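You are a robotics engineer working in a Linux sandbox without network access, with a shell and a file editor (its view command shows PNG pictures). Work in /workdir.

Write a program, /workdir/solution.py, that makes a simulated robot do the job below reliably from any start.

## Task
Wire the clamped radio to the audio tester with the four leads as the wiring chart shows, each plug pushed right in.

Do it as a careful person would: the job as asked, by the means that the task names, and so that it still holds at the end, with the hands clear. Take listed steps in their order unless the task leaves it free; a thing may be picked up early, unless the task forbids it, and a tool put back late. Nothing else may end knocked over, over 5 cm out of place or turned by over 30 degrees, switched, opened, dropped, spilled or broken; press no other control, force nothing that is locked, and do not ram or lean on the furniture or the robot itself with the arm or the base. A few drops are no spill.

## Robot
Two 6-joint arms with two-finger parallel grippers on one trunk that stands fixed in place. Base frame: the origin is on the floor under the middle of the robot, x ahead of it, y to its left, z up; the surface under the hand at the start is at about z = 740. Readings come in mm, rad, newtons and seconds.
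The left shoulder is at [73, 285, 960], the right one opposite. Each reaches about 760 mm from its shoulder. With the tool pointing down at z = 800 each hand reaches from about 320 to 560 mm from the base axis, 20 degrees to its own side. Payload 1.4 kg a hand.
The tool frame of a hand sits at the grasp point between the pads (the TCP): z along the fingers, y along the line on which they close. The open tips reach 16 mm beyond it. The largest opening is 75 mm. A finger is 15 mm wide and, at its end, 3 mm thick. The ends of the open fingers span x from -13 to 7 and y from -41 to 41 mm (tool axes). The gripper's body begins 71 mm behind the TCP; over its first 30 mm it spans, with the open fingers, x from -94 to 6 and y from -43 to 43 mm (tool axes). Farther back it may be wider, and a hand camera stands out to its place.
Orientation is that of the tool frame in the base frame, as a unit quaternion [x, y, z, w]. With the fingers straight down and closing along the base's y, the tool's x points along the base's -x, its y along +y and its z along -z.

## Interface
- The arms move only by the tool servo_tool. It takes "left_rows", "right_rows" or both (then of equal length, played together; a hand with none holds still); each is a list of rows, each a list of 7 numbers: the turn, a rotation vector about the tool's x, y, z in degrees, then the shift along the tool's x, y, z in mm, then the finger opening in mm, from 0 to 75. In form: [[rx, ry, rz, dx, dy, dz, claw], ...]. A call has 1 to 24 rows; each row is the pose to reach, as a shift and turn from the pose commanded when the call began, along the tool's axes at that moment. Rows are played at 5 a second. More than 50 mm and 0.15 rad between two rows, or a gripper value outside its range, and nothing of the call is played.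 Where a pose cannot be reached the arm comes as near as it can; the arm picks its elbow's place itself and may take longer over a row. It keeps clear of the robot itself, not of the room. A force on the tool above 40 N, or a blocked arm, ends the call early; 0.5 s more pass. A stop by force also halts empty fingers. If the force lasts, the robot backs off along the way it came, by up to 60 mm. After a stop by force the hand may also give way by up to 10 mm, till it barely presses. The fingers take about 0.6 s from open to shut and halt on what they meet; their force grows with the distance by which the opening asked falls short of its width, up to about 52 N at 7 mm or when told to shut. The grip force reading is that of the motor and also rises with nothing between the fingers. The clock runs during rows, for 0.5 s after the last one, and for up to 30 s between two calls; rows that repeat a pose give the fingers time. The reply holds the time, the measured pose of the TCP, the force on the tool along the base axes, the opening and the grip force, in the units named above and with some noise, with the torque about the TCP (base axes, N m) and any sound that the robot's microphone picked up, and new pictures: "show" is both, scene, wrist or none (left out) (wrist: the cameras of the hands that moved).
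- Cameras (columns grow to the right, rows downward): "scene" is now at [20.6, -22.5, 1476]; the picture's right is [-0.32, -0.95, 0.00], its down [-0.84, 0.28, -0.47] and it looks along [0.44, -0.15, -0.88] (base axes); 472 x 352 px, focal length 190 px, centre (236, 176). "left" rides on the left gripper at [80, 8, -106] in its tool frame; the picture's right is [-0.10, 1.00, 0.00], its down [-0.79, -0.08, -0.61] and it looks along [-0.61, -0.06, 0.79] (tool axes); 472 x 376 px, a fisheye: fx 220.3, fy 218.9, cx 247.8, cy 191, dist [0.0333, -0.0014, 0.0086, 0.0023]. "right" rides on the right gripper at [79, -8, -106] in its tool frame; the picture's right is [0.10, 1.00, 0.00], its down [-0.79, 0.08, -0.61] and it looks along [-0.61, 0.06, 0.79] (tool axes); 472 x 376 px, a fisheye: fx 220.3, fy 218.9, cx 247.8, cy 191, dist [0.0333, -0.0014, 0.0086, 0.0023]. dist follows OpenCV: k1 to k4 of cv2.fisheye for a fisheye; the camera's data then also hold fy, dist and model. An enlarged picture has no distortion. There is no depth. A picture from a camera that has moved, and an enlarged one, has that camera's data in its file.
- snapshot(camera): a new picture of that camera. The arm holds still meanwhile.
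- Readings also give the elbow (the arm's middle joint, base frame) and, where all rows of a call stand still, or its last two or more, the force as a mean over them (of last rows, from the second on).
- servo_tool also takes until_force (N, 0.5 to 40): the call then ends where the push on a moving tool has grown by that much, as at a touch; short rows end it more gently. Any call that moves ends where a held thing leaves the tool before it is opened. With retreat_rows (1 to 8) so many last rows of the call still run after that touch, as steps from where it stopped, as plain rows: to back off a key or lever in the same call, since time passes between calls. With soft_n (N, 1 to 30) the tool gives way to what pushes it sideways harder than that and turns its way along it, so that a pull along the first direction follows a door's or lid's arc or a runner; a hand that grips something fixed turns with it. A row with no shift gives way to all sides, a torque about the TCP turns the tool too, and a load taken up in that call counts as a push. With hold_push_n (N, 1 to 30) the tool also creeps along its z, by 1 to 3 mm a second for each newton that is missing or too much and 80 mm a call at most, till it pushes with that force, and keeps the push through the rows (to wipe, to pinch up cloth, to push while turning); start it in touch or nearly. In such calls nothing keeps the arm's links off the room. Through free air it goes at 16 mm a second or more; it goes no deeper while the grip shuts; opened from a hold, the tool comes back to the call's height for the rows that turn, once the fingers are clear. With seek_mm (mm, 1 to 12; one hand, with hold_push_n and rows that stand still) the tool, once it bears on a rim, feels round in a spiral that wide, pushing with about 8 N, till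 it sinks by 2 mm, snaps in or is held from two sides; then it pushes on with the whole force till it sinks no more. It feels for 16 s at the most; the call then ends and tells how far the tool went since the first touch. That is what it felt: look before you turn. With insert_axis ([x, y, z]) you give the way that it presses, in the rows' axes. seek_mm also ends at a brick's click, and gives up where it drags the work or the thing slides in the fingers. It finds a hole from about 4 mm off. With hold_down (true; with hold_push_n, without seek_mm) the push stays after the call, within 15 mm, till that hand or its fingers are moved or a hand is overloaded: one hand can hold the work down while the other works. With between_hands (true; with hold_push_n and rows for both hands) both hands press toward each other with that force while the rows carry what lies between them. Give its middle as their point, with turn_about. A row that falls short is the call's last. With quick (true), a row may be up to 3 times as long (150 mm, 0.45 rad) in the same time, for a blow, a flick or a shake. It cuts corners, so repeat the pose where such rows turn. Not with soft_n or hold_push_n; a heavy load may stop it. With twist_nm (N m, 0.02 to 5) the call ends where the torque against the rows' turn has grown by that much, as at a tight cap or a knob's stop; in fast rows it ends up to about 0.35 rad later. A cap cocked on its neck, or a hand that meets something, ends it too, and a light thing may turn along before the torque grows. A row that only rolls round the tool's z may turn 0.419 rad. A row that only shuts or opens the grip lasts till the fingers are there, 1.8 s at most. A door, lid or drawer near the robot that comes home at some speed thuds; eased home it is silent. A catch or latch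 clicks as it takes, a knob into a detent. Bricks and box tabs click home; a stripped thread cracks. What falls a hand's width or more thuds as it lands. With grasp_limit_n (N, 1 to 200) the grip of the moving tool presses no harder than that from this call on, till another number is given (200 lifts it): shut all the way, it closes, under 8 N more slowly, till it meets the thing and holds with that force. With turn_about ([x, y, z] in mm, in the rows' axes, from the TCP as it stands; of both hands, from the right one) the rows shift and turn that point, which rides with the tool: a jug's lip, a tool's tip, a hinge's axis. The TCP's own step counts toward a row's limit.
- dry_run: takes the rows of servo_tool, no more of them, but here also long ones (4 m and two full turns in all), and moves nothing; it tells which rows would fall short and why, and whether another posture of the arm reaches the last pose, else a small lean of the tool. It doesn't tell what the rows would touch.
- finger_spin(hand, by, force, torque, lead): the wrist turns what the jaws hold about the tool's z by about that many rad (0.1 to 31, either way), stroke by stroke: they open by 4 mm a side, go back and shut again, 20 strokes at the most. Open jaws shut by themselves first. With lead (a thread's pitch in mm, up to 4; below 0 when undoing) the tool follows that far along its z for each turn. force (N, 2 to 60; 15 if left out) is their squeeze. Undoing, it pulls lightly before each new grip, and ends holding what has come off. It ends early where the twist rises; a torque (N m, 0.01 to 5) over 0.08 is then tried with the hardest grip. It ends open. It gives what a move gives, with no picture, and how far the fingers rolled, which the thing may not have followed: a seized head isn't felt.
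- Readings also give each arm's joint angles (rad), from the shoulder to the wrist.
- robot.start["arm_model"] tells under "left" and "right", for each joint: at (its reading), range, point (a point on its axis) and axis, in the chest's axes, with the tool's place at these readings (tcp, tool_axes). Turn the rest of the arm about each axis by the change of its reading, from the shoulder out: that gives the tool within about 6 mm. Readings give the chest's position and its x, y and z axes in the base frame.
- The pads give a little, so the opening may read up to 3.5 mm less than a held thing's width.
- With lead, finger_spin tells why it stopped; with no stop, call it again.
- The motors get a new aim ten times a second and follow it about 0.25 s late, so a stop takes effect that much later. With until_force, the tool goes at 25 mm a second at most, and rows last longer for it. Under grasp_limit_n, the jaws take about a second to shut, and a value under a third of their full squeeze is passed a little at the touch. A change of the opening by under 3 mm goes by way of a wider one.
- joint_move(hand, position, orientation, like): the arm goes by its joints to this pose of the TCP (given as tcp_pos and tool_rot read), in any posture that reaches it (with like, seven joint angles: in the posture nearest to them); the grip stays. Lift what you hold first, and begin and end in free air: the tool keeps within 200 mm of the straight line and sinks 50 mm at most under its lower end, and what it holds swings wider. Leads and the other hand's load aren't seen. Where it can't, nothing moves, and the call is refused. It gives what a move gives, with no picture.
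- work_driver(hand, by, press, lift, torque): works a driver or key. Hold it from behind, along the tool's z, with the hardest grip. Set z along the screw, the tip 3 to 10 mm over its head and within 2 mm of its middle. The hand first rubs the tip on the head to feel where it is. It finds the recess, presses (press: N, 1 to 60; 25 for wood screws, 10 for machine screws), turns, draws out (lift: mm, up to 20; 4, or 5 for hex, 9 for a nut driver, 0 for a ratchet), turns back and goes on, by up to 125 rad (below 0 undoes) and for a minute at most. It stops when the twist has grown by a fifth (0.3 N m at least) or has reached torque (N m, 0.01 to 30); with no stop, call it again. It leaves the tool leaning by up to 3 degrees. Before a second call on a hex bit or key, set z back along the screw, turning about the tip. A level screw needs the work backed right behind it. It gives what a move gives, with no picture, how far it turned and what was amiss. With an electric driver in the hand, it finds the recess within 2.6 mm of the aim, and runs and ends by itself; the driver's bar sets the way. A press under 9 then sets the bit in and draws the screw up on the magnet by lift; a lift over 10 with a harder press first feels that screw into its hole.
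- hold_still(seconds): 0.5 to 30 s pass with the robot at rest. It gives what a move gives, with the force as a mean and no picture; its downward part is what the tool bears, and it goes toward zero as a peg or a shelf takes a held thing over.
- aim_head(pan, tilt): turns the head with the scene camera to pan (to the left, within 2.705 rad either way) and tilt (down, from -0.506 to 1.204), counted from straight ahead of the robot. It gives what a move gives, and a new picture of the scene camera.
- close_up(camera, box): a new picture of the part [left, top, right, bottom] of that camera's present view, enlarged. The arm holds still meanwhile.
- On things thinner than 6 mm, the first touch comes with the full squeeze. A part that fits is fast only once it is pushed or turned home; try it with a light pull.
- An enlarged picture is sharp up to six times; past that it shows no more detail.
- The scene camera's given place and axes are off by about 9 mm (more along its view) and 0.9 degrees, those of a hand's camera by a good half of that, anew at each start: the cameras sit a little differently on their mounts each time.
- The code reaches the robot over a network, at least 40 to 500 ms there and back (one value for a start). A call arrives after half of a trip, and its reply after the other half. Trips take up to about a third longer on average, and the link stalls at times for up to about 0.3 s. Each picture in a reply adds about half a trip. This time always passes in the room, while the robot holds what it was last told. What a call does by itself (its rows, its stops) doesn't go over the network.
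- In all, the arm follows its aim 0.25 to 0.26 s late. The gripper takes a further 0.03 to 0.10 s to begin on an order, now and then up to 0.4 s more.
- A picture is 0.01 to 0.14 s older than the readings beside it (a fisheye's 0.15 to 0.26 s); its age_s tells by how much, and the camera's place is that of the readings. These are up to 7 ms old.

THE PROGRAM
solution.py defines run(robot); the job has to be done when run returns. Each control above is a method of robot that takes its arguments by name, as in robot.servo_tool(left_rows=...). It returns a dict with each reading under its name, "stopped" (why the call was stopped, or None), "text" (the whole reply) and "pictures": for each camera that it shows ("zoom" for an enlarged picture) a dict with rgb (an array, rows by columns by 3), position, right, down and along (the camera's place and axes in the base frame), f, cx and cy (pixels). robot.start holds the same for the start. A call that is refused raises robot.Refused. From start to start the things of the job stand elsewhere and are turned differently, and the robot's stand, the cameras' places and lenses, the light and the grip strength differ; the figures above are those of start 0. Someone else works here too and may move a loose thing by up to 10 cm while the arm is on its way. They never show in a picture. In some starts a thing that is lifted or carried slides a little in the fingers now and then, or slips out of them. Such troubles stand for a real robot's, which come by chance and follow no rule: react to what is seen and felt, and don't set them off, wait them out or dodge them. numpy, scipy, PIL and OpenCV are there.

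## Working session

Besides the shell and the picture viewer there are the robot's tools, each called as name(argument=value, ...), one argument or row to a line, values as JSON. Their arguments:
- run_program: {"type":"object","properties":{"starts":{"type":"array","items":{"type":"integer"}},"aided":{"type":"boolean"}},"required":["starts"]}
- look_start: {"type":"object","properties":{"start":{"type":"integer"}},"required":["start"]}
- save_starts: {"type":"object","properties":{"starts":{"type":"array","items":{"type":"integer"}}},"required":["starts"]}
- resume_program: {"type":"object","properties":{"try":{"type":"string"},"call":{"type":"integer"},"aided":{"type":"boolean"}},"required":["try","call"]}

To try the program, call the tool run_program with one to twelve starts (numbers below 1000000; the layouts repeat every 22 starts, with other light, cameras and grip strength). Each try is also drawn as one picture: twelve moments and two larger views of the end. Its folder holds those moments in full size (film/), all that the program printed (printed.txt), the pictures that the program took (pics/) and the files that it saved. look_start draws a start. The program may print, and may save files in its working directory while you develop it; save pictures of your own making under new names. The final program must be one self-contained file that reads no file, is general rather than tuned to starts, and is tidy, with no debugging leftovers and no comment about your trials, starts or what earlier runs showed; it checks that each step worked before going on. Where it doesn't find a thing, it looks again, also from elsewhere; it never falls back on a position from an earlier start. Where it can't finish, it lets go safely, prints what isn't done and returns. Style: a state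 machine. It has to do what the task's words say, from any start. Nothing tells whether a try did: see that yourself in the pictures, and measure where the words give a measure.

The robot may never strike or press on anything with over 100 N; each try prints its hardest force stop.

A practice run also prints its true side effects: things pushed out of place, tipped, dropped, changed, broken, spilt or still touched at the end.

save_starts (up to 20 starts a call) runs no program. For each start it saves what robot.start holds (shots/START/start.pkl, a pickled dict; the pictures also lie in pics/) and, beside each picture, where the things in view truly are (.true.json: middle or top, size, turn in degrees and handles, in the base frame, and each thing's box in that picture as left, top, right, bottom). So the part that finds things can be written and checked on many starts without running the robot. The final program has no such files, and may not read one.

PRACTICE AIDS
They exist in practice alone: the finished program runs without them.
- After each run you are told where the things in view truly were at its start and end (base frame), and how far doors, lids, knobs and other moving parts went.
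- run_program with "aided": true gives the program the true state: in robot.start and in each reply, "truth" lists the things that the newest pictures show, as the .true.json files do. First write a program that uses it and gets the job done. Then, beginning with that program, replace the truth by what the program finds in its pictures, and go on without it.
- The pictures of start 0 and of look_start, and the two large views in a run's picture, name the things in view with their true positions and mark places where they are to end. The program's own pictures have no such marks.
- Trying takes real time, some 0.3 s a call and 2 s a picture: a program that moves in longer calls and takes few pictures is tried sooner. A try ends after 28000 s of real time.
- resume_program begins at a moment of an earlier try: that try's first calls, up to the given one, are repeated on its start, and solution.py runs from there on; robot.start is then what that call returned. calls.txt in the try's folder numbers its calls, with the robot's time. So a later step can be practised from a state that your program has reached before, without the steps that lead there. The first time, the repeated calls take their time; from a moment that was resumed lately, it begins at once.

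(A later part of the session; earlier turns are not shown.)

run_program(
  starts=[92,104,113,98,99,101,103,105,109,90,96,106],
  aided=true,
)

```text
start 92: the program ran to its end; ended at 650 s after 448 calls; force stops 0; side effects: none; picture: runs/023_start92/film.png
truly, at the start (base frame, mm): black lead middle [526.0, 100.0, 742.0]; black plug middle [671.0, 143.0, 747.0], turned -55.0 degrees; black plug middle [706.0, 94.0, 747.0], turned -55.0 degrees; red lead middle [302.0, -268.0, 743.0]; red plug middle [292.0, -14.0, 747.0], turned 3.0 degrees; red plug middle [314.0, -523.0, 747.0], turned -177.0 degrees; yellow lead middle [327.0, -158.0, 743.0]; yellow plug middle [333.0, 59.0, 747.0], turned -2.0 degrees; yellow plug middle [321.0, -375.0, 747.0], turned 177.0 degrees; white lead middle [413.0, -260.0, 743.0]; white plug middle [420.0, -88.0, 747.0], turned -2.0 degrees; white plug middle [406.0, -432.0, 747.0], turned 178.0 degrees; top tool cabinet drawer middle [557.0, 650.0, 872.0], slid to 0.0 (shut 0.0, open 375.0); second tool cabinet drawer middle [557.0, 650.0, 779.0], slid to 0.0 (shut 0.0, open 375.0)
truly, at the end (base frame, mm): black lead middle [380.0, -261.0, 792.0]; black plug middle [447.0, -39.0, 786.0], turned -90.0 degrees; black plug middle [447.0, -373.0, 786.0], turned 26.0 degrees; red lead middle [345.0, -162.0, 758.0]; red plug middle [437.0, 3.0, 786.0], turned -90.0 degrees; red plug middle [436.0, -289.0, 785.0], turned -90.0 degrees; yellow lead middle [336.0, -217.0, 761.0]; yellow plug middle [439.0, -123.0, 786.0], turned -90.0 degrees; yellow plug middle [439.0, -331.0, 786.0], turned -90.0 degrees; white lead middle [355.0, -162.0, 764.0]; white plug middle [439.0, -81.0, 786.0],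 turned -90.0 degrees; white plug middle [439.0, -247.0, 785.0], turned -90.0 degrees
truly, parts that move: top tool cabinet drawer slides from 0 (shut) to 375 (open) mm: 0 at the start, 0 to 0 on the way, 0 at the end; second tool cabinet drawer slides from 0 (shut) to 375 (open) mm: 0 at the start, 0 to 0 on the way, 0 at the end
TUG: no cable is between the fingers
CARRY: the plug is not seen in the fingers

start 104: the program ran to its end; ended at 528 s after 354 calls; force stops 0; side effects: none; picture: runs/023_start104/film.png
truly, at the start (base frame, mm): black lead middle [500.0, 170.0, 742.0]; black plug middle [676.0, 146.0, 747.0], turned -107.0 degrees; black plug middle [658.0, 89.0, 747.0], turned -107.0 degrees; red lead middle [355.0, -212.0, 743.0]; red plug middle [349.0, 33.0, 747.0], turned 22.0 degrees; red plug middle [324.0, -463.0, 747.0], turned -177.0 degrees; yellow lead middle [382.0, -253.0, 744.0]; yellow plug middle [306.0, -55.0, 747.0], turned 20.0 degrees; yellow plug middle [405.0, -459.0, 747.0], turned -174.0 degrees; white lead middle [455.0, -296.0, 743.0]; white plug middle [427.0, -127.0, 747.0], turned 9.0 degrees; white plug middle [483.0, -466.0, 747.0], turned -171.0 degrees; top tool cabinet drawer middle [607.0, 650.0, 872.0], slid to 0.0 (shut 0.0, open 375.0)
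truly, at the end (base frame, mm): black lead middle [385.0, -206.0, 773.0]; black plug middle [497.0, -39.0, 786.0], turned -90.0 degrees; black plug middle [497.0, -373.0, 786.0], turned -90.0 degrees; red lead middle [374.0, -144.0, 758.0]; red plug middle [487.0, 3.0, 786.0], turned -90.0 degrees; red plug middle [486.0, -289.0, 785.0], turned -90.0 degrees; yellow lead middle [386.0, -222.0, 760.0]; yellow plug middle [488.0, -123.0, 785.0], turned -90.0 degrees; yellow plug middle [489.0, -331.0, 786.0], turned -90.0 degrees; white lead middle [405.0, -162.0, 764.0]; white plug middle [489.0, -81.0, 786.0], turned -90.0 degrees; white plug middle [489.0, -247.0, 786.0], turned -90.0 degrees
truly, parts that move: top tool cabinet drawer slides from 0 (shut) to 375 (open) mm: 0 at the start, 0 to 0 on the way, 0 at the end

start 113: the program ran to its end; ended at 982 s after 630 calls; force stops 0; side effects: none; picture: runs/023_start113/film.png
truly, at the start (base frame, mm): black lead middle [527.0, 297.0, 740.0]; black plug middle [695.0, 237.0, 747.0], turned -119.0 degrees; black plug middle [666.0, 185.0, 747.0], turned -119.0 degrees; red lead middle [414.0, -85.0, 743.0]; red plug middle [397.0, 166.0, 747.0], turned 2.0 degrees; red plug middle [419.0, -335.0, 747.0], turned 176.0 degrees; yellow lead middle [412.0, -199.0, 744.0]; yellow plug middle [432.0, 15.0, 747.0], turned 2.0 degrees; yellow plug middle [395.0, -415.0, 747.0], turned 175.0 degrees; white lead middle [376.0, -115.0, 743.0]; white plug middle [379.0, 57.0, 747.0], turned -1.0 degrees; white plug middle [373.0, -287.0, 747.0], turned 179.0 degrees
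truly, at the end (base frame, mm): black lead middle [245.0, 66.0, 748.0]; black plug middle [447.0, 61.0, 786.0], turned -90.0 degrees; black plug middle [289.0, -121.0, 747.0], turned -140.0 degrees; red lead middle [343.0, -70.0, 756.0]; red plug middle [436.0, 102.0, 786.0], turned -88.0 degrees; red plug middle [436.0, -189.0, 785.0], turned -90.0 degrees; yellow lead middle [345.0, -104.0, 765.0]; yellow plug middle [439.0, -23.0, 786.0], turned -90.0 degrees; yellow plug middle [437.0, -231.0, 786.0], turned -91.0 degrees; white lead middle [357.0, -60.0, 762.0]; white plug middle [439.0, 19.0, 786.0], turned -90.0 degrees; white plug middle [439.0, -147.0, 786.0], turned -90.0 degrees
BACK_OFF: the plug does not go in
GRASP: the fingers do not get down to the plug
CARRY: the plug is not seen in the fingers
TUG: no cable is between the fingers
TUG: no cable is between the fingers
GRASP: the fingers do not get down to the plug
GRASP: the fingers do not get down to the plug
Not done: the black lead is not in the tester.

start 98: the program ran to its end; ended at 674 s after 408 calls; force stops 1, the hardest at 40 N; side effects: none; picture: runs/023_start98/film.png
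truly, at the start (base frame, mm): black lead middle [503.0, 85.0, 742.0]; black plug middle [681.0, 92.0, 747.0], turned -98.0 degrees; black plug middle [673.0, 33.0, 747.0], turned -97.0 degrees; red lead middle [316.0, -256.0, 743.0]; red plug middle [296.0, -2.0, 747.0], turned 4.0 degrees; red plug middle [335.0, -510.0, 747.0], turned -176.0 degrees; yellow lead middle [453.0, -193.0, 743.0]; yellow plug middle [445.0, 24.0, 747.0], turned 2.0 degrees; yellow plug middle [461.0, -410.0, 747.0], turned -179.0 degrees; white lead middle [471.0, -370.0, 743.0]; white plug middle [475.0, -198.0, 747.0], turned -2.0 degrees; white plug middle [461.0, -541.0, 747.0], turned 175.0 degrees; top tool cabinet drawer middle [607.0, 600.0, 872.0], slid to 0.0 (shut 0.0, open 375.0); second tool cabinet drawer middle [607.0, 600.0, 779.0], slid to 0.0 (shut 0.0, open 375.0)
truly, at the end (base frame, mm): black lead middle [380.0, -255.0, 762.0]; black plug middle [497.0, -89.0, 786.0], turned -90.0 degrees; black plug middle [497.0, -423.0, 786.0], turned -89.0 degrees; red lead middle [378.0, -183.0, 757.0]; red plug middle [486.0, -47.0, 785.0], turned -90.0 degrees; red plug middle [485.0, -338.0, 786.0], turned -93.0 degrees; yellow lead middle [401.0, -249.0, 760.0]; yellow plug middle [489.0, -173.0, 786.0], turned -90.0 degrees; yellow plug middle [489.0, -381.0, 786.0], turned -90.0 degrees; white lead middle [407.0, -215.0, 762.0]; white plug middle [489.0, -131.0, 786.0], turned -90.0 degrees; white plug middle [489.0, -297.0, 786.0], turned -90.0 degrees
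truly, parts that move: top tool cabinet drawer slides from 0 (shut) to 375 (open) mm: 0 at the start, 0 to 0 on the way, 0 at the end; second tool cabinet drawer slides from 0 (shut) to 375 (open) mm: 0 at the start, 0 to 0 on the way, 0 at the end
GRASP: stopped in row 2 (right hand): the force on the tool passed its limit at 40 N (the readings are from after the stop); the commanded pose is now the measured one

start 99: the program ran to its end; ended at 571 s after 439 calls; force stops 0; side effects: none; picture: runs/023_start99/film.png
truly, at the start (base frame, mm): black lead middle [562.0, 55.0, 742.0]; black plug middle [732.0, 41.0, 747.0], turned -93.0 degrees; red lead middle [355.0, -281.0, 743.0]; red plug middle [309.0, -30.0, 747.0], turned 10.0 degrees; red plug middle [400.0, -532.0, 747.0], turned -170.0 degrees; yellow lead middle [454.0, -290.0, 743.0]; yellow plug middle [464.0, -74.0, 747.0], turned -3.0 degrees; yellow plug middle [444.0, -507.0, 747.0], turned 177.0 degrees; white lead middle [418.0, -264.0, 743.0]; white plug middle [425.0, -92.0, 747.0], turned -2.0 degrees; white plug middle [411.0, -436.0, 747.0], turned 178.0 degrees
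truly, at the end (base frame, mm): black lead middle [379.0, -248.0, 766.0]; black plug middle [497.0, -89.0, 786.0], turned -90.0 degrees; black plug middle [497.0, -423.0, 786.0], turned -90.0 degrees; red lead middle [375.0, -195.0, 758.0]; red plug middle [486.0, -47.0, 785.0], turned -90.0 degrees; red plug middle [486.0, -339.0, 785.0], turned -90.0 degrees; yellow lead middle [386.0, -277.0, 759.0]; yellow plug middle [489.0, -173.0, 786.0], turned -90.0 degrees; yellow plug middle [489.0, -381.0, 786.0], turned -90.0 degrees; white lead middle [404.0, -211.0, 767.0]; white plug middle [489.0, -131.0, 786.0], turned -90.0 degrees; white plug middle [489.0, -297.0, 786.0], turned -90.0 degrees

start 101: the program ran to its end; ended at 578 s after 388 calls; force stops 0; side effects: none; picture: runs/023_start101/film.png
truly, at the start (base frame, mm): black lead middle [449.0, 306.0, 742.0]; black plug middle [626.0, 284.0, 747.0], turned -107.0 degrees; black plug middle [608.0, 227.0, 747.0], turned -107.0 degrees; red lead middle [314.0, -44.0, 743.0]; red plug middle [318.0, 211.0, 747.0], turned -1.0 degrees; red plug middle [309.0, -299.0, 747.0], turned 179.0 degrees; yellow lead middle [433.0, -128.0, 743.0]; yellow plug middle [385.0, 83.0, 747.0], turned 13.0 degrees; yellow plug middle [481.0, -340.0, 747.0], turned -167.0 degrees; white lead middle [455.0, -53.0, 743.0]; white plug middle [465.0, 119.0, 747.0], turned -3.0 degrees; white plug middle [445.0, -225.0, 748.0], turned 176.0 degrees
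truly, at the end (base frame, mm): black lead middle [370.0, 94.0, 749.0]; black plug middle [497.0, 111.0, 786.0], turned -90.0 degrees; black plug middle [536.0, 211.0, 747.0], turned -59.0 degrees; red lead middle [374.0, 9.0, 758.0]; red plug middle [486.0, 153.0, 785.0], turned -90.0 degrees; red plug middle [486.0, -139.0, 785.0], turned -90.0 degrees; yellow lead middle [387.0, -67.0, 761.0]; yellow plug middle [488.0, 27.0, 786.0], turned -90.0 degrees; yellow plug middle [489.0, -181.0, 786.0], turned -90.0 degrees; white lead middle [406.0, -19.0, 766.0]; white plug middle [489.0, 69.0, 786.0], turned -90.0 degrees; white plug middle [489.0, -97.0, 786.0], turned -90.0 degrees
GRASP: the fingers do not get down to the plug
GRASP: the fingers do not get down to the plug
No way was found to the plugs that are left.
Not done: the black lead is not in the tester.

start 103: the program ran to its end; ended at 421 s after 320 calls; force stops 0; side effects: none; picture: runs/023_start103/film.png
truly, at the start (base frame, mm): black lead middle [453.0, 332.0, 725.0]; black plug middle [621.0, 282.0, 748.0], turned -117.0 degrees; black plug middle [593.0, 228.0, 747.0], turned -117.0 degrees; red lead middle [397.0, -93.0, 743.0]; red plug middle [390.0, 161.0, 747.0], turned 2.0 degrees; red plug middle [405.0, -348.0, 747.0], turned -178.0 degrees; yellow lead middle [271.0, -192.0, 743.0]; yellow plug middle [314.0, 21.0, 747.0], turned -11.0 degrees; yellow plug middle [228.0, -405.0, 747.0], turned 169.0 degrees; white lead middle [319.0, -128.0, 743.0]; white plug middle [358.0, 39.0, 747.0], turned -17.0 degrees; white plug middle [302.0, -299.0, 747.0], turned 180.0 degrees; wiring chart middle [697.0, -206.0, 913.0], turned -103.0 degrees
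truly, at the end (base frame, mm): black lead middle [328.0, -108.0, 763.0]; black plug middle [447.0, 61.0, 786.0], turned -90.0 degrees; black plug middle [447.0, -273.0, 786.0], turned -90.0 degrees; red lead middle [331.0, -25.0, 758.0]; red plug middle [437.0, 103.0, 786.0], turned -90.0 degrees; red plug middle [436.0, -189.0, 785.0], turned -90.0 degrees; yellow lead middle [335.0, -124.0, 757.0]; yellow plug middle [439.0, -23.0, 786.0], turned -90.0 degrees; yellow plug middle [437.0, -231.0, 785.0], turned -90.0 degrees; white lead middle [355.0, -63.0, 765.0]; white plug middle [439.0, 19.0, 786.0], turned -90.0 degrees; white plug middle [439.0, -147.0, 786.0], turned -90.0 degrees

start 105: the program ran to its end; ended at 899 s after 506 calls; force stops 0; side effects: none; picture: runs/023_start105/film.png
truly, at the start (base frame, mm): black lead middle [440.0, 272.0, 732.0]; black plug middle [604.0, 206.0, 747.0], turned -122.0 degrees; black plug middle [572.0, 155.0, 747.0], turned -122.0 degrees; red lead middle [379.0, -131.0, 743.0]; red plug middle [388.0, 122.0, 747.0], turned 0.0 degrees; red plug middle [374.0, -385.0, 747.0], turned 177.0 degrees; yellow lead middle [380.0, -103.0, 743.0]; yellow plug middle [343.0, 110.0, 747.0], turned 9.0 degrees; yellow plug middle [416.0, -316.0, 747.0], turned -171.0 degrees; white lead middle [363.0, -212.0, 744.0]; white plug middle [396.0, -44.0, 748.0], turned -14.0 degrees; white plug middle [339.0, -382.0, 747.0], turned 171.0 degrees; top tool cabinet drawer middle [557.0, 700.0, 872.0], slid to 0.0 (shut 0.0, open 375.0); second tool cabinet drawer middle [557.0, 700.0, 779.0], slid to 0.0 (shut 0.0, open 375.0)
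truly, at the end (base frame, mm): black lead middle [252.0, 107.0, 745.0]; black plug middle [356.0, 1.0, 747.0], turned -111.0 degrees; black plug middle [388.0, 17.0, 749.0], turned -84.0 degrees; red lead middle [348.0, -119.0, 757.0]; red plug middle [436.0, 53.0, 785.0], turned -90.0 degrees; red plug middle [436.0, -239.0, 787.0], turned -91.0 degrees; yellow lead middle [361.0, -134.0, 759.0]; yellow plug middle [438.0, -73.0, 786.0], turned -91.0 degrees; yellow plug middle [438.0, -281.0, 786.0], turned -91.0 degrees; white lead middle [354.0, -115.0, 767.0]; white plug middle [439.0, -31.0, 785.0], turned 150.0 degrees; white plug middle [439.0, -197.0, 786.0], turned -90.0 degrees
truly, parts that move: top tool cabinet drawer slides from 0 (shut) to 375 (open) mm: 0 at the start, 0 to 0 on the way, 0 at the end; second tool cabinet drawer slides from 0 (shut) to 375 (open) mm: 0 at the start, 0 to 0 on the way, 0 at the end
GRASP: the fingers do not get down to the plug
GRASP: the fingers do not get down to the plug
TUG: stopped in row 17 (left hand): the held thing left the tool; the commanded pose is now the measured one
GRASP: the fingers do not get down to the plug
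GRASP: the fingers do not get down to the plug
TUG: no cable is between the fingers
TUG: no cable is between the fingers
Not done: the black lead is not in the radio.
Not done: the black lead is not in the tester.

start 109: the program ran to its end; ended at 623 s after 473 calls; force stops 1, the hardest at 40 N; side effects: none; picture: runs/023_start109/film.png
truly, at the start (base frame, mm): black lead middle [463.0, 184.0, 742.0]; black plug middle [638.0, 151.0, 747.0], turned -110.0 degrees; black plug middle [617.0, 95.0, 747.0], turned -110.0 degrees; red lead middle [338.0, -186.0, 743.0]; red plug middle [334.0, 68.0, 747.0], turned 1.0 degrees; red plug middle [341.0, -441.0, 747.0], turned -179.0 degrees; yellow lead middle [381.0, -212.0, 743.0]; yellow plug middle [366.0, 4.0, 747.0], turned 4.0 degrees; yellow plug middle [395.0, -429.0, 747.0], turned -176.0 degrees; white lead middle [460.0, -259.0, 743.0]; white plug middle [447.0, -88.0, 747.0], turned 4.0 degrees; white plug middle [473.0, -431.0, 747.0], turned -176.0 degrees
truly, at the end (base frame, mm): black lead middle [379.0, -205.0, 765.0]; black plug middle [497.0, -39.0, 786.0], turned -90.0 degrees; black plug middle [497.0, -373.0, 786.0], turned -90.0 degrees; red lead middle [374.0, -142.0, 758.0]; red plug middle [487.0, 3.0, 786.0], turned -90.0 degrees; red plug middle [486.0, -289.0, 785.0], turned -90.0 degrees; yellow lead middle [386.0, -221.0, 759.0]; yellow plug middle [489.0, -123.0, 786.0], turned -90.0 degrees; yellow plug middle [489.0, -331.0, 786.0], turned -90.0 degrees; white lead middle [406.0, -161.0, 764.0]; white plug middle [489.0, -81.0, 785.0], turned -90.0 degrees; white plug middle [489.0, -247.0, 786.0], turned -90.0 degrees
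GRASP: the fingers do not get down to the plug
GRASP: stopped in row 2 (right hand): the force on the tool passed its limit at 40 N (the readings are from after the stop); the commanded pose is now the measured one
GRASP: the fingers do not get down to the plug

start 90: the program ran to its end; ended at 838 s after 577 calls; force stops 0; side effects: none; picture: runs/023_start90/film.png
truly, at the start (base frame, mm): black lead middle [365.0, 266.0, 737.0]; black plug middle [538.0, 225.0, 747.0], turned -114.0 degrees; black plug middle [514.0, 170.0, 747.0], turned -113.0 degrees; red lead middle [284.0, -184.0, 743.0]; red plug middle [264.0, 69.0, 747.0], turned 4.0 degrees; red plug middle [303.0, -438.0, 747.0], turned -176.0 degrees; yellow lead middle [379.0, -231.0, 743.0]; yellow plug middle [336.0, -18.0, 747.0], turned 11.0 degrees; yellow plug middle [417.0, -444.0, 747.0], turned -176.0 degrees; white lead middle [398.0, -205.0, 744.0]; white plug middle [411.0, -33.0, 747.0], turned 0.0 degrees; white plug middle [361.0, -372.0, 747.0], turned 164.0 degrees
truly, at the end (base frame, mm): black lead middle [331.0, -158.0, 759.0]; black plug middle [447.0, 11.0, 786.0], turned -90.0 degrees; black plug middle [447.0, -323.0, 786.0], turned -90.0 degrees; red lead middle [332.0, -95.0, 757.0]; red plug middle [436.0, 53.0, 785.0], turned -90.0 degrees; red plug middle [436.0, -239.0, 785.0], turned -90.0 degrees; yellow lead middle [392.0, -127.0, 795.0]; yellow plug middle [439.0, -73.0, 786.0], turned 6.0 degrees; yellow plug middle [436.0, -281.0, 786.0], turned -91.0 degrees; white lead middle [356.0, -126.0, 775.0]; white plug middle [439.0, -31.0, 786.0], turned -90.0 degrees; white plug middle [439.0, -197.0, 786.0], turned -90.0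 degrees
TUG: no cable is between the fingers
LINE_UP: stopped in row 11 (right hand): the arm was blocked; the commanded pose is now the measured one
LINE_UP: stopped in row 1 (right hand): the arm was blocked; the commanded pose is now the measured one
LINE_UP: stopped in row 9 (right hand): the arm was blocked; the commanded pose is now the measured one
LINE_UP: stopped in row 1 (right hand): the arm was blocked; the commanded pose is now the measured one
ENTER: stopped in row 7 (right hand): the arm was blocked; the commanded pose is now the measured one

start 96: the program ran to its end; ended at 550 s after 386 calls; force stops 0; side effects: none; picture: runs/023_start96/film.png
truly, at the start (base frame, mm): black lead middle [300.0, 129.0, 742.0]; black plug middle [454.0, 163.0, 747.0], turned -63.0 degrees; black plug middle [481.0, 109.0, 747.0], turned -63.0 degrees; red lead middle [261.0, -234.0, 743.0]; red plug middle [294.0, 19.0, 747.0], turned -7.0 degrees; red plug middle [228.0, -486.0, 747.0], turned 173.0 degrees; yellow lead middle [362.0, -144.0, 743.0]; yellow plug middle [388.0, 71.0, 747.0], turned -7.0 degrees; yellow plug middle [335.0, -359.0, 747.0], turned 173.0 degrees; white lead middle [410.0, -213.0, 743.0]; white plug middle [399.0, -41.0, 747.0], turned 4.0 degrees; white plug middle [422.0, -385.0, 747.0], turned -176.0 degrees; top tool cabinet drawer middle [557.0, 650.0, 872.0], slid to 0.0 (shut 0.0, open 375.0); second tool cabinet drawer middle [557.0, 650.0, 779.0], slid to 0.0 (shut 0.0, open 375.0)
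truly, at the end (base frame, mm): black lead middle [330.0, -203.0, 766.0]; black plug middle [447.0, -39.0, 786.0], turned -90.0 degrees; black plug middle [447.0, -373.0, 786.0], turned -90.0 degrees; red lead middle [324.0, -140.0, 759.0]; red plug middle [437.0, 3.0, 786.0], turned -90.0 degrees; red plug middle [436.0, -289.0, 785.0], turned -90.0 degrees; yellow lead middle [336.0, -220.0, 759.0]; yellow plug middle [439.0, -123.0, 786.0], turned -90.0 degrees; yellow plug middle [439.0, -331.0, 786.0], turned -90.0 degrees; white lead middle [356.0, -159.0, 764.0]; white plug middle [438.0, -81.0, 785.0], turned -90.0 degrees; white plug middle [439.0, -247.0, 786.0], turned -90.0 degrees
truly, parts that move: top tool cabinet drawer slides from 0 (shut) to 375 (open) mm: 0 at the start, 0 to 0 on the way, 0 at the end; second tool cabinet drawer slides from 0 (shut) to 375 (open) mm: 0 at the start, 0 to 0 on the way, 0 at the end
GRASP: the fingers do not get down to the plug

start 106: the program ran to its end; ended at 409 s after 287 calls; force stops 0; side effects: none; picture: runs/023_start106/film.png
truly, at the start (base frame, mm): black lead middle [312.0, 15.0, 742.0]; black plug middle [480.0, 74.0, 747.0], turned -80.0 degrees; black plug middle [490.0, 15.0, 747.0], turned -80.0 degrees; red lead middle [298.0, -233.0, 743.0]; red plug middle [282.0, 21.0, 747.0], turned 4.0 degrees; red plug middle [314.0, -488.0, 747.0], turned -176.0 degrees; yellow lead middle [386.0, -280.0, 743.0]; yellow plug middle [373.0, -63.0, 747.0], turned 4.0 degrees; yellow plug middle [400.0, -497.0, 747.0], turned -176.0 degrees; white lead middle [438.0, -232.0, 743.0]; white plug middle [413.0, -61.0, 747.0], turned 8.0 degrees; white plug middle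 [463.0, -402.0, 747.0], turned -172.0 degrees
truly, at the end (base frame, mm): black lead middle [377.0, -257.0, 764.0]; black plug middle [495.0, -89.0, 786.0], turned -90.0 degrees; black plug middle [497.0, -423.0, 786.0], turned -90.0 degrees; red lead middle [374.0, -192.0, 758.0]; red plug middle [486.0, -47.0, 785.0], turned -90.0 degrees; red plug middle [486.0, -339.0, 785.0], turned -90.0 degrees; yellow lead middle [385.0, -273.0, 759.0]; yellow plug middle [489.0, -173.0, 785.0], turned -89.0 degrees; yellow plug middle [489.0, -381.0, 786.0], turned -90.0 degrees; white lead middle [405.0, -210.0, 766.0]; white plug middle [488.0, -131.0, 785.0], turned -90.0 degrees; white plug middle [489.0, -297.0, 786.0], turned -90.0 degrees
```

```bash
cd /workdir; bash dev/brief.sh 023 | sed -E 's/\(array\(\[([^]]*)\]\), (True|False)\)/\1 \2/; s/  +/ /g; s/the fingers do not get down to the plug/NODOWN/; s/no cable is between the fingers/NOCABLE/' | grep -vE "^[0-9.]+ \[[0-9]+\] (red|white|yellow) [^|]*\|~?b~?b~?bb? (shut [0-9. ]+)?h\.{3,5}E\.P\.?\*\. OK$" | cut -c1-210
```

```text
== 023_start101
23.2 [4] white right -> radio lean 35 roll -21 at [462.9 118.3] 84 |bbbbb h.....E.P.*. OK
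83.2 [19] white right -> tester lean 25 roll 0 at [ 401.4 -165.2] -54 |bbb h.....E.P*~. OK
183.4 [41] yellow right -> radio RELAY lean 10 roll -7 spot [ 388.4 -236.2] 0 at [390.9 107.8] 126 |bb~bb laid
383.3 [81] tug black left [510.4 309.7] by [-187.9 -68.4] | shut 3.2 5.3
410.9 [83] black left -> radio lean 35 roll 0 at [437.4 241.3] -18 |bbb h....E.P~.*. OK
461.4 [95] black left -> tester RELAY lean 25 roll -21 spot [ 344.4 -211.2] -34 at [593.4 224.8] 0 |bB~bbbbbb !!grasp NODOWN
492.0 [104] black left -> tester RELAY lean 35 roll -21 spot [ 366.4 -186.2] 0 at [593.4 224.8] 0 |bbb~bbbbb !!grasp NODOWN
522.8 [113] tug black left [385.8 189.4] by [-35. -60.6] | shut 3.2 10.3
548.5 [115] tug black left [343.3 170.3] by [ 26. -147.7] |~ shut 1.7 50.9
577.1 [117] None |
577.1 END seated 7 rounds 16 calls 388 pics 161 real 1269 cpu 120
== 023_start103
~
62.1 [14] red right -> radio lean 25 roll -21 at [389.4 173.9] 102 |bbb~~~b~~~b shut 17.6 6.8 h...E.P*. OK
293.3 [66] tug black left [496.5 288.9] by [-187.9 -68.4] | shut 3.4 2.8
324.2 [69] black left -> radio lean 20 roll 21 at [620.4 296.9] -24 |~bb~bbb shut 16.8 8.4 h...E.P*. OK
372.1 [81] black right -> tester lean 35 roll 14 at [422.4 226.4] 30 |bbbbb h~...E.P*. OK r1.0 b1.0 w1.0 r1.0 y1.0 y1.0 b1.0 w1.0
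420.6 END seated 8 rounds 10 calls 320 pics 136 real 1022 cpu 85
== 023_start104
115.8 [25] yellow right -> tester lean 25 roll 0 at [ 406. -455.7] -84 |b~~~bb h....E.P*. OK
170.7 [36] yellow right -> radio lean 25 roll 0 at [302.5 -37.2] 138 |~bbb h..~.E.P*. OK
320.0 [66] tug black left [558.1 172.9] by [-187.9 -68.4] | shut 3.2 3.1
354.7 [69] tug black right [339.4 -13. ] by [-53.6 -45. ] | shut 3.5 2.8
389.5 [71] black right -> radio lean 35 roll 0 at [461.5 127.8] 30 |bbbb h...E.P*. OK
436.3 [82] black left -> tester RELAY lean 20 roll -21 spot [410.5 71.3] 34 at [592. 75.3] 18 |bbbbbbb shut 17.7 10.3 laid
476.4 [90] black right -> tester lean 35 roll 0 at [406. 72.3] 24 |bbbb h.~..E.P*. OK r1.0 w1.0 b1.0 r1.0 y1.0 b1.0 w0.99 y1.0
525.7 END seated 8 rounds 12 calls 354 pics 145 real 1150 cpu 98
== 023_start105
132.3 [25] white right -> radio lean 35 roll -7 at [367.1 -44.3] 66 |bbbbbbbb !!grasp NODOWN
166.2 [34] white right -> radio lean 25 roll -7 at [376.1 -48.8] 60 |b~bbbbbbb !!grasp NODOWN
307.2 [64] tug white left [343.6 -88.3] by [-34.7 197. ] |~~ shut 3.4 2.9 [stop] !!tug stopped in row 17 (left hand): the held thing left 
354.2 [67] tug white right [294.6 -77.3] by [ -34.7 -197. ] | shut 3.4 4.7
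387.4 [69] white right -> tester lean 25 roll 0 at [ 362.6 -416.3] -6 |bbb h...E.P*... OK
442.1 [81] white left -> radio RELAY lean 10 roll 0 back spot [283.1 -65.8] 74 at [ 292.1 -129.8] 12 |~~~b~~~b~~~b laid
559.8 [95] tug black left [552.3 246.3] by [-187.9 -68.4] | shut 3.4 3.5
590.1 [97] tug black left [494.5 206.2] by [-200. 0.] | shut 3.1 3.5
619.8 [99] black left -> radio lean 35 roll 0 at [379.1 174.7] -42 |bbbbbbbb !!grasp NODOWN
649.4 [108] black left -> radio lean 25 roll 0 at [385.1 173.2] -42 |bbbbbbbb !!grasp NODOWN
679.9 [117] tug black left [349.7 169.7] by [-53.6 45. ] | !!tug NOCABLE
706.2 [119] tug black left [352.8 203.1] by [-65.8 -23.9] |~ shut 3.6 0.9 !!tug NOCABLE
733.6 [121] tug black left [327.9 221.8] by [ -34.7 -197. ] | shut 3.4 2.0
763.4 [123] black right -> radio lean 35 roll 0 at [379.1 38.2] 24 |B
782.5 [125] tug black left [306.1 36.1] by [ 34.7 197. ] | shut 3.4 3.9
814.1 [127] black left -> radio lean 35 roll 0 at [407.6 210.7] 0 |B
830.5 [129] black right -> radio lean 20 roll -21 at [289.1 240.7] 162 |~~~B
867.4 [131] tug black left [334.2 224.1] by [ -34.7 -197. ] | shut 3.4 3.8
899.2 END seated 6 rounds 31 calls 506 pics 201 real 1765 cpu 176
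== 023_start106
213.1 [46] red right -> tester lean 30 roll 0 at [ 316.8 -490.1] -84 |bbbbb h...E.P*. OK
309.4 [68] black right -> radio lean 35 roll 0 at [471.3 67.9] 12 |bb~b h...E.P*. OK
356.7 [78] black right -> tester lean 35 roll -14 at [481.8 9.4] 12 |bb~bbb shut 16.3 6.5 h...E.P*. OK y1.0 y1.0 r1.0 r1.0 w1.0 w1.0 b1.0 b1.0
406.5 END seated 8 rounds 9 calls 287 pics 123 real 949 cpu 75
== 023_start109
19.6 [5] white right -> tester lean 30 roll 21 at [ 472.1 -423.9] -84 |bbbbb shut 16.8 8.0 h....E.P*. OK
113.0 [29] yellow right -> tester lean 25 roll 0 at [ 394.1 -422.4] -84 |~b~bb h.......E.P*. OK
166.3 [43] yellow right -> radio lean 30 roll 0 at [358.1 11.1] 90 |~bb~bb h....E.P.* [stop].. OK
270.1 [68] red right -> radio lean 35 roll 0 at [323.6 81.6] 90 |b replanned 35., 0. False ~bbbbb h......E.P*. OK
324.7 [84] tug black left [545.3 184. ] by [-187.9 -68.4] |~ shut 3.2 3.9
358.2 [87] black right -> radio lean 35 roll 0 at [457.1 143.1] 30 |b replanned 35., 21. False bbbbbbb !!grasp NODOWN
389.7 [96] black right -> radio lean 35 roll 0 at [452.6 146.1] 36 |b replanned 35., 21. False ~bbBb~~b [stop] [note] !!grasp stopped in row 2 (right hand): the force on the t
427.4 [103] tug black left [382.9 105.7] by [-53.6 45. ] | shut 3.2 4.5
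453.5 [105] black right -> radio lean 35 roll 0 at [415.1 159.6] 24 |b replanned 35., 14. False bbbbbbb !!grasp NODOWN
484.6 [114] black right -> radio lean 35 roll 0 at [413.6 158.1] 24 |b replanned 30., 21. False bbbbb h.....E.P*. OK
534.8 [129] black right -> tester lean 35 roll 7 at [475.1 117.6] -6 |b~bb~bb h...~..E.P. [stop]. [stop].< h....E.P.* [stop].. OK w1.0 r1.0 b1.0 y1.0 w1.0 r1.0 b1.0 y1.0
622.1 END seated 8 rounds 17 calls 473 pics 205 real 1394 cpu 119
== 023_start113
~
77.5 [16] red right -> radio lean 30 roll -7 at [388.6 169.1] 90 |b~bbbb h......E.P*. OK
196.7 [43] yellow right -> tester lean 25 roll 0 at [ 399.1 -348.4] -78 |~b~~~b~b h...E.P*. OK
260.2 [53] white right -> radio lean 30 roll 0 at [373.6 56.6] 90 |bbb~b h...E.P*. OK
313.1 [64] white right -> tester lean 25 roll 0 at [ 355.6 -216.4] -60 |~b~b~b h.......E.< h~.......E.< h.......E.< !!back_off the plug does not go in
458.3 [105] tug black left [544.2 235. ] by [-200. 0.] | shut 3.3 4.1
491.2 [108] black left -> radio lean 35 roll 14 at [664.6 238.1] -30 |b replanned None 
509.8 [110] black left -> radio lean 35 roll 14 at [664.6 238.1] -30 |b replanned None 
529.0 [112] black left -> tester RELAY lean 35 roll 0 spot [297.1 236.1] 74 at [459.1 212.6] -6 |bbb laid
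565.9 [116] black left -> tester RELAY lean 0 roll 0 spot [341.1 161.1] 34 at [316.6 226.1] 6 |bbb laid
599.9 [120] black right -> tester lean 35 roll 0 at [346.6 163.1] 36 |b replanned 35., 0. False bbbbbb~b !!grasp NODOWN
635.2 [129] black right -> tester lean 35 roll 0 at [345.1 163.1] 36 |bbbbbb H !!carry the plug is not seen in the fingers
678.3 [137] tug black left [531.4 197.8] by [-200. 0.] |~ shut 2.0 0.1 !!tug NOCABLE
710.1 [139] tug black left [531.4 197.8] by [-200. 0.] |~ shut 2.0 0.0 !!tug NOCABLE
740.9 [141] tug black right [ 288.8 -219. ] by [-53.6 45. ] |~ shut 3.3 2.7
773.2 [143] black right -> tester RELAY lean 0 roll -21 spot [ 363.1 -288.9] 0 at [ 291.1 -225.4] -6 |bbbbbbbb !!grasp NODOWN
801.5 [152] black right -> tester RELAY lean 0 roll -21 spot [ 363.1 -288.9] 0 at [ 286.6 -231.4] -6 |bbbbbbbb !!grasp NODOWN
829.3 [161] tug black right [ 242. -186.4] by [12.2 68.9] | shut 3.3 3.8
858.8 [163] tug black left [327.8 95.4] by [-12.2 -68.9] | shut 3.5 1.5
888.4 [165] tug black left [312.4 55.3] by [ 34.7 197. ] | shut 3.3 3.2
917.9 [167] black left -> radio lean 35 roll -7 at [541.6 202.1] -6 |~~bBb~b~bb h...E.P*. OK
981.7 END seated 7 rounds 31 calls 630 pics 253 real 2213 cpu 191
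== 023_start90
68.2 [15] white right -> tester lean 25 roll 0 at [ 319. -280.7] -72 |bb~bbb h....E.P*. OK
159.5 [38] yellow right -> radio RELAY lean 0 roll 0 spot [ 359.5 -348.7] 0 at [338.5 4.3] 144 |~~~b~bbb laid
210.1 [43] yellow right -> radio lean 25 roll 0 at [ 362.5 -349.7] 6 |B
227.3 [45] yellow right -> radio lean 30 roll 0 at [ 349. -274.7] -42 |B
243.4 [47] tug yellow right [ 326.7 -331.1] by [-19.1 108.3] | shut 3.4 1.1 !!tug NOCABLE
268.1 [49] yellow right -> radio RELAY lean 10 roll 0 spot [ 381.5 -398.7] 0 at [ 319. -234.2] 126 |B
293.0 [51] yellow right -> radio lean 25 roll 0 at [ 337. -259.7] -60 |B
306.9 [53] tug yellow right [ 325.6 -323.6] by [ 19.1 108.3] | shut 3.2 4.4
333.5 [55] yellow right -> radio lean 35 roll 0 at [ 367. -261.2] -30 |bbb h. [stop] !!line_up stopped in row 11 (right hand): the arm was blo
371.0 [61] yellow right -> radio lean 30 roll 0 at [ 365.5 -136.7] -6 |bbb h.... [stop] !!line_up stopped in row 1 (right hand): the arm was bloc
413.1 [70] yellow right -> radio lean 35 roll 7 at [ 370. -129.2] 0 |bbb h. [stop] !!line_up stopped in row 9 (right hand): the arm was bloc
449.4 [76] yellow right -> radio lean 30 roll -7 at [ 370. -127.7] 0 |bbbb h.... [stop] !!line_up stopped in row 1 (right hand): the arm was bloc
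491.7 [86] yellow right -> radio lean 35 roll 0 at [ 370. -117.2] 12 |bbb shut 16.3 6.7 h.......E.< h.......E [stop] !!enter stopped in row 7 (right hand): the arm was blocke
697.1 [140] black left -> radio lean 20 roll 21 at [530.5 229.3] -24 |bbb~bb shut 17.7 11.4~ h....E.P*. OK
753.6 [154] black left -> tester RELAY lean 35 roll 0 spot [381.5 126.3] 34 at [505. 173.8] -24 |bbb laid
788.0 [158] black right -> tester lean 35 roll 0 at [388. 137.8] 36 |bb~b h...E.P*. OK y1.0 r1.0 b1.0 r1.0 w0.97 y1.0 b1.0 w1.0
836.1 END seated 8 rounds 28 calls 577 pics 231 real 1996 cpu 174
== 023_start92
17.9 [4] white right -> radio lean 35 roll -21 at [421.8 -92.5] 84 |b~~~b~~~b~~~b~~~b shut 17.3 7.2 h...E.P*. OK
102.1 [16] white right -> tester lean 30 roll 0 at [ 352.8 -331. ] -60 |~~~bbb h....E.P*. OK
156.2 [27] yellow right -> tester lean 25 roll 0 at [ 324.3 -373. ] -90 |~~~bbb h...E.P*. OK
263.4 [48] red right -> tester lean 30 roll 0 at [ 316.8 -521.5] -84 |b~~~b~~~b h...E.P*. OK
373.5 [68] tug black left [535.7 121.1] by [-200. 0.] | shut 3.2 0.0 !!tug NOCABLE
404.6 [71] tug black left [396.7 105.2] by [-141. 51.3] |~~~ shut 3.2 6.4
444.9 [73] black left -> radio lean 35 roll 0 at [559.8 138.5] 18 |~bb~bb h~..~~~..E.< h..~~~..E.P*. OK
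529.6 [91] black left -> tester RELAY lean 10 roll -21 spot [342.8 21.5] 34 at [540.3 72.5] 12 |bbbbb shut 17.8 13.1 laid
567.1 [97] black right -> tester lean 35 roll 0 at [339.3 3.5] 54 |b~~bb H !!carry the plug is not seen in the fingers
606.9 [102] black right -> tester lean 20 roll 0 at [ 345.3 -367. ] 0 |bbb h~...E.P*. OK y1.0 w1.0 y1.0 b1.0 w1.0 r0.94 b1.0 r1.0
648.0 END seated 8 rounds 15 calls 448 pics 189 real 1340 cpu 105
== 023_start96
20.4 [5] white right -> tester lean 30 roll 21 at [ 420.2 -378. ] -84 |bb~b~~~b~~~b shut 17.0 10.9 h....E.P*~. OK
141.4 [28] yellow right -> radio lean 25 roll 0 at [376.7 73.5] 78 |bbbbb h~....E.P*. OK
244.4 [51] red right -> radio lean 35 roll 0 at [283.7 22.5] 84 |~b~bbbb h~....E.P*. OK
303.5 [64] red right -> tester lean 25 roll -7 at [ 231.2 -417. ] -90 |~~bb~b h.....E.P*. OK
359.3 [76] black right -> radio lean 35 roll 0 at [433.7 163.5] 24 |b replanned 35., 21. False bbbbbbb !!grasp NODOWN
395.4 [85] black right -> radio lean 35 roll 0 at [427.7 162. ] 30 |b replanned 35., 7. False bbb~bb h....E.P.*. OK
458.6 [100] black right -> tester lean 35 roll -14 at [459.2 109.5] 24 |b replanned 35., 0. False bbbb h....E.P. [stop]. [stop].< h....E.P.* [stop].. OK r1.0 y1.0 b1.0 y1.0 b1.0 w1.0 w1.0 r1.0
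547.9 END seated 8 rounds 11 calls 386 pics 171 real 1204 cpu 89
== 023_start98
69.6 [14] white right -> radio lean 25 roll -21 at [ 472.4 -197.7] 90 |bb [stop] !!grasp stopped in row 2 (right hand): the force on the t
150.2 [27] yellow right -> radio lean 35 roll 0 at [418.4 -32.7] 66 |bb~~bb h...E.P.*. OK
357.4 [69] tug black left [542.5 119.8] by [-187.9 -68.4] | shut 3.0 5.9
396.5 [73] tug black left [409.1 -46.9] by [-100. 173.2] | shut 3.3 5.2(heard pop) r1.0 r0.0 y1.0 w1.0 y1.0 w1.0
486.0 [86] tug black right [336.3 -37.7] by [-65.8 23.9] | shut 3.3 6.1
522.5 [88] tug black right [389.6 -19.1] by [-75. 129.9] | shut 3.3 4.9
553.8 [90] black left -> radio lean 35 roll 0 at [476.9 88.8] -30 |bbb~ h...E.P.*. OK
608.9 [101] black right -> tester lean 35 roll 7 at [539.9 49.8] -6 |bbbb h...E.P.* [stop]~.. OK r1.0 b1.0 r1.0 y1.0 b1.0 w1.0 y1.0 w1.0
670.9 END seated 8 rounds 17 calls 408 pics 166 real 1368 cpu 119
== 023_start99
19.9 [6] yellow right -> radio lean 35 roll -21 at [461.1 -75.4] 84 |~~~b~~~b~~~b~~~bb h....E.P.* [stop].. OK
150.0 [33] white right -> radio lean 25 roll 0 at [420.6 -91.9] 90 |~~~b~~~b~~~b h?.~~..E.P*. OK
225.1 [44] white right -> tester lean 30 roll 0 at [ 390.6 -379.9] -66 |bbbbb h....E.P*. OK
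272.2 [57] red right -> tester lean 30 roll 0 at [ 395.1 -531.4] -78 |bbbb~~~b h.....E.P*. OK
325.5 [71] red right -> radio lean 30 roll 0 at [308.1 -24.4] 96 |~~~b~~~bbb~~~b h....E.P*. OK
396.9 [84] tug black left [531.9 97.2] by [-200. 0.] | shut 3.2 4.8
430.0 [87] tug black left [435.3 31.9] by [-114.9 96.4] | shut 3.2 3.7
457.2 [89] black right -> radio lean 35 roll 7 at [525.6 73.1] -6 |bbbbb h~~.~......E.P*. OK
514.4 [105] black right -> tester lean 35 roll 0 at [480.6 52.1] 0 |bbbbb h....E.P. [stop].* [stop].. OK b1.0 w0.88 y1.0 b1.0 r1.0 y1.0 r1.0 w0.91
570.6 END seated 8 rounds 11 calls 439 pics 192 real 1281 cpu 95
```

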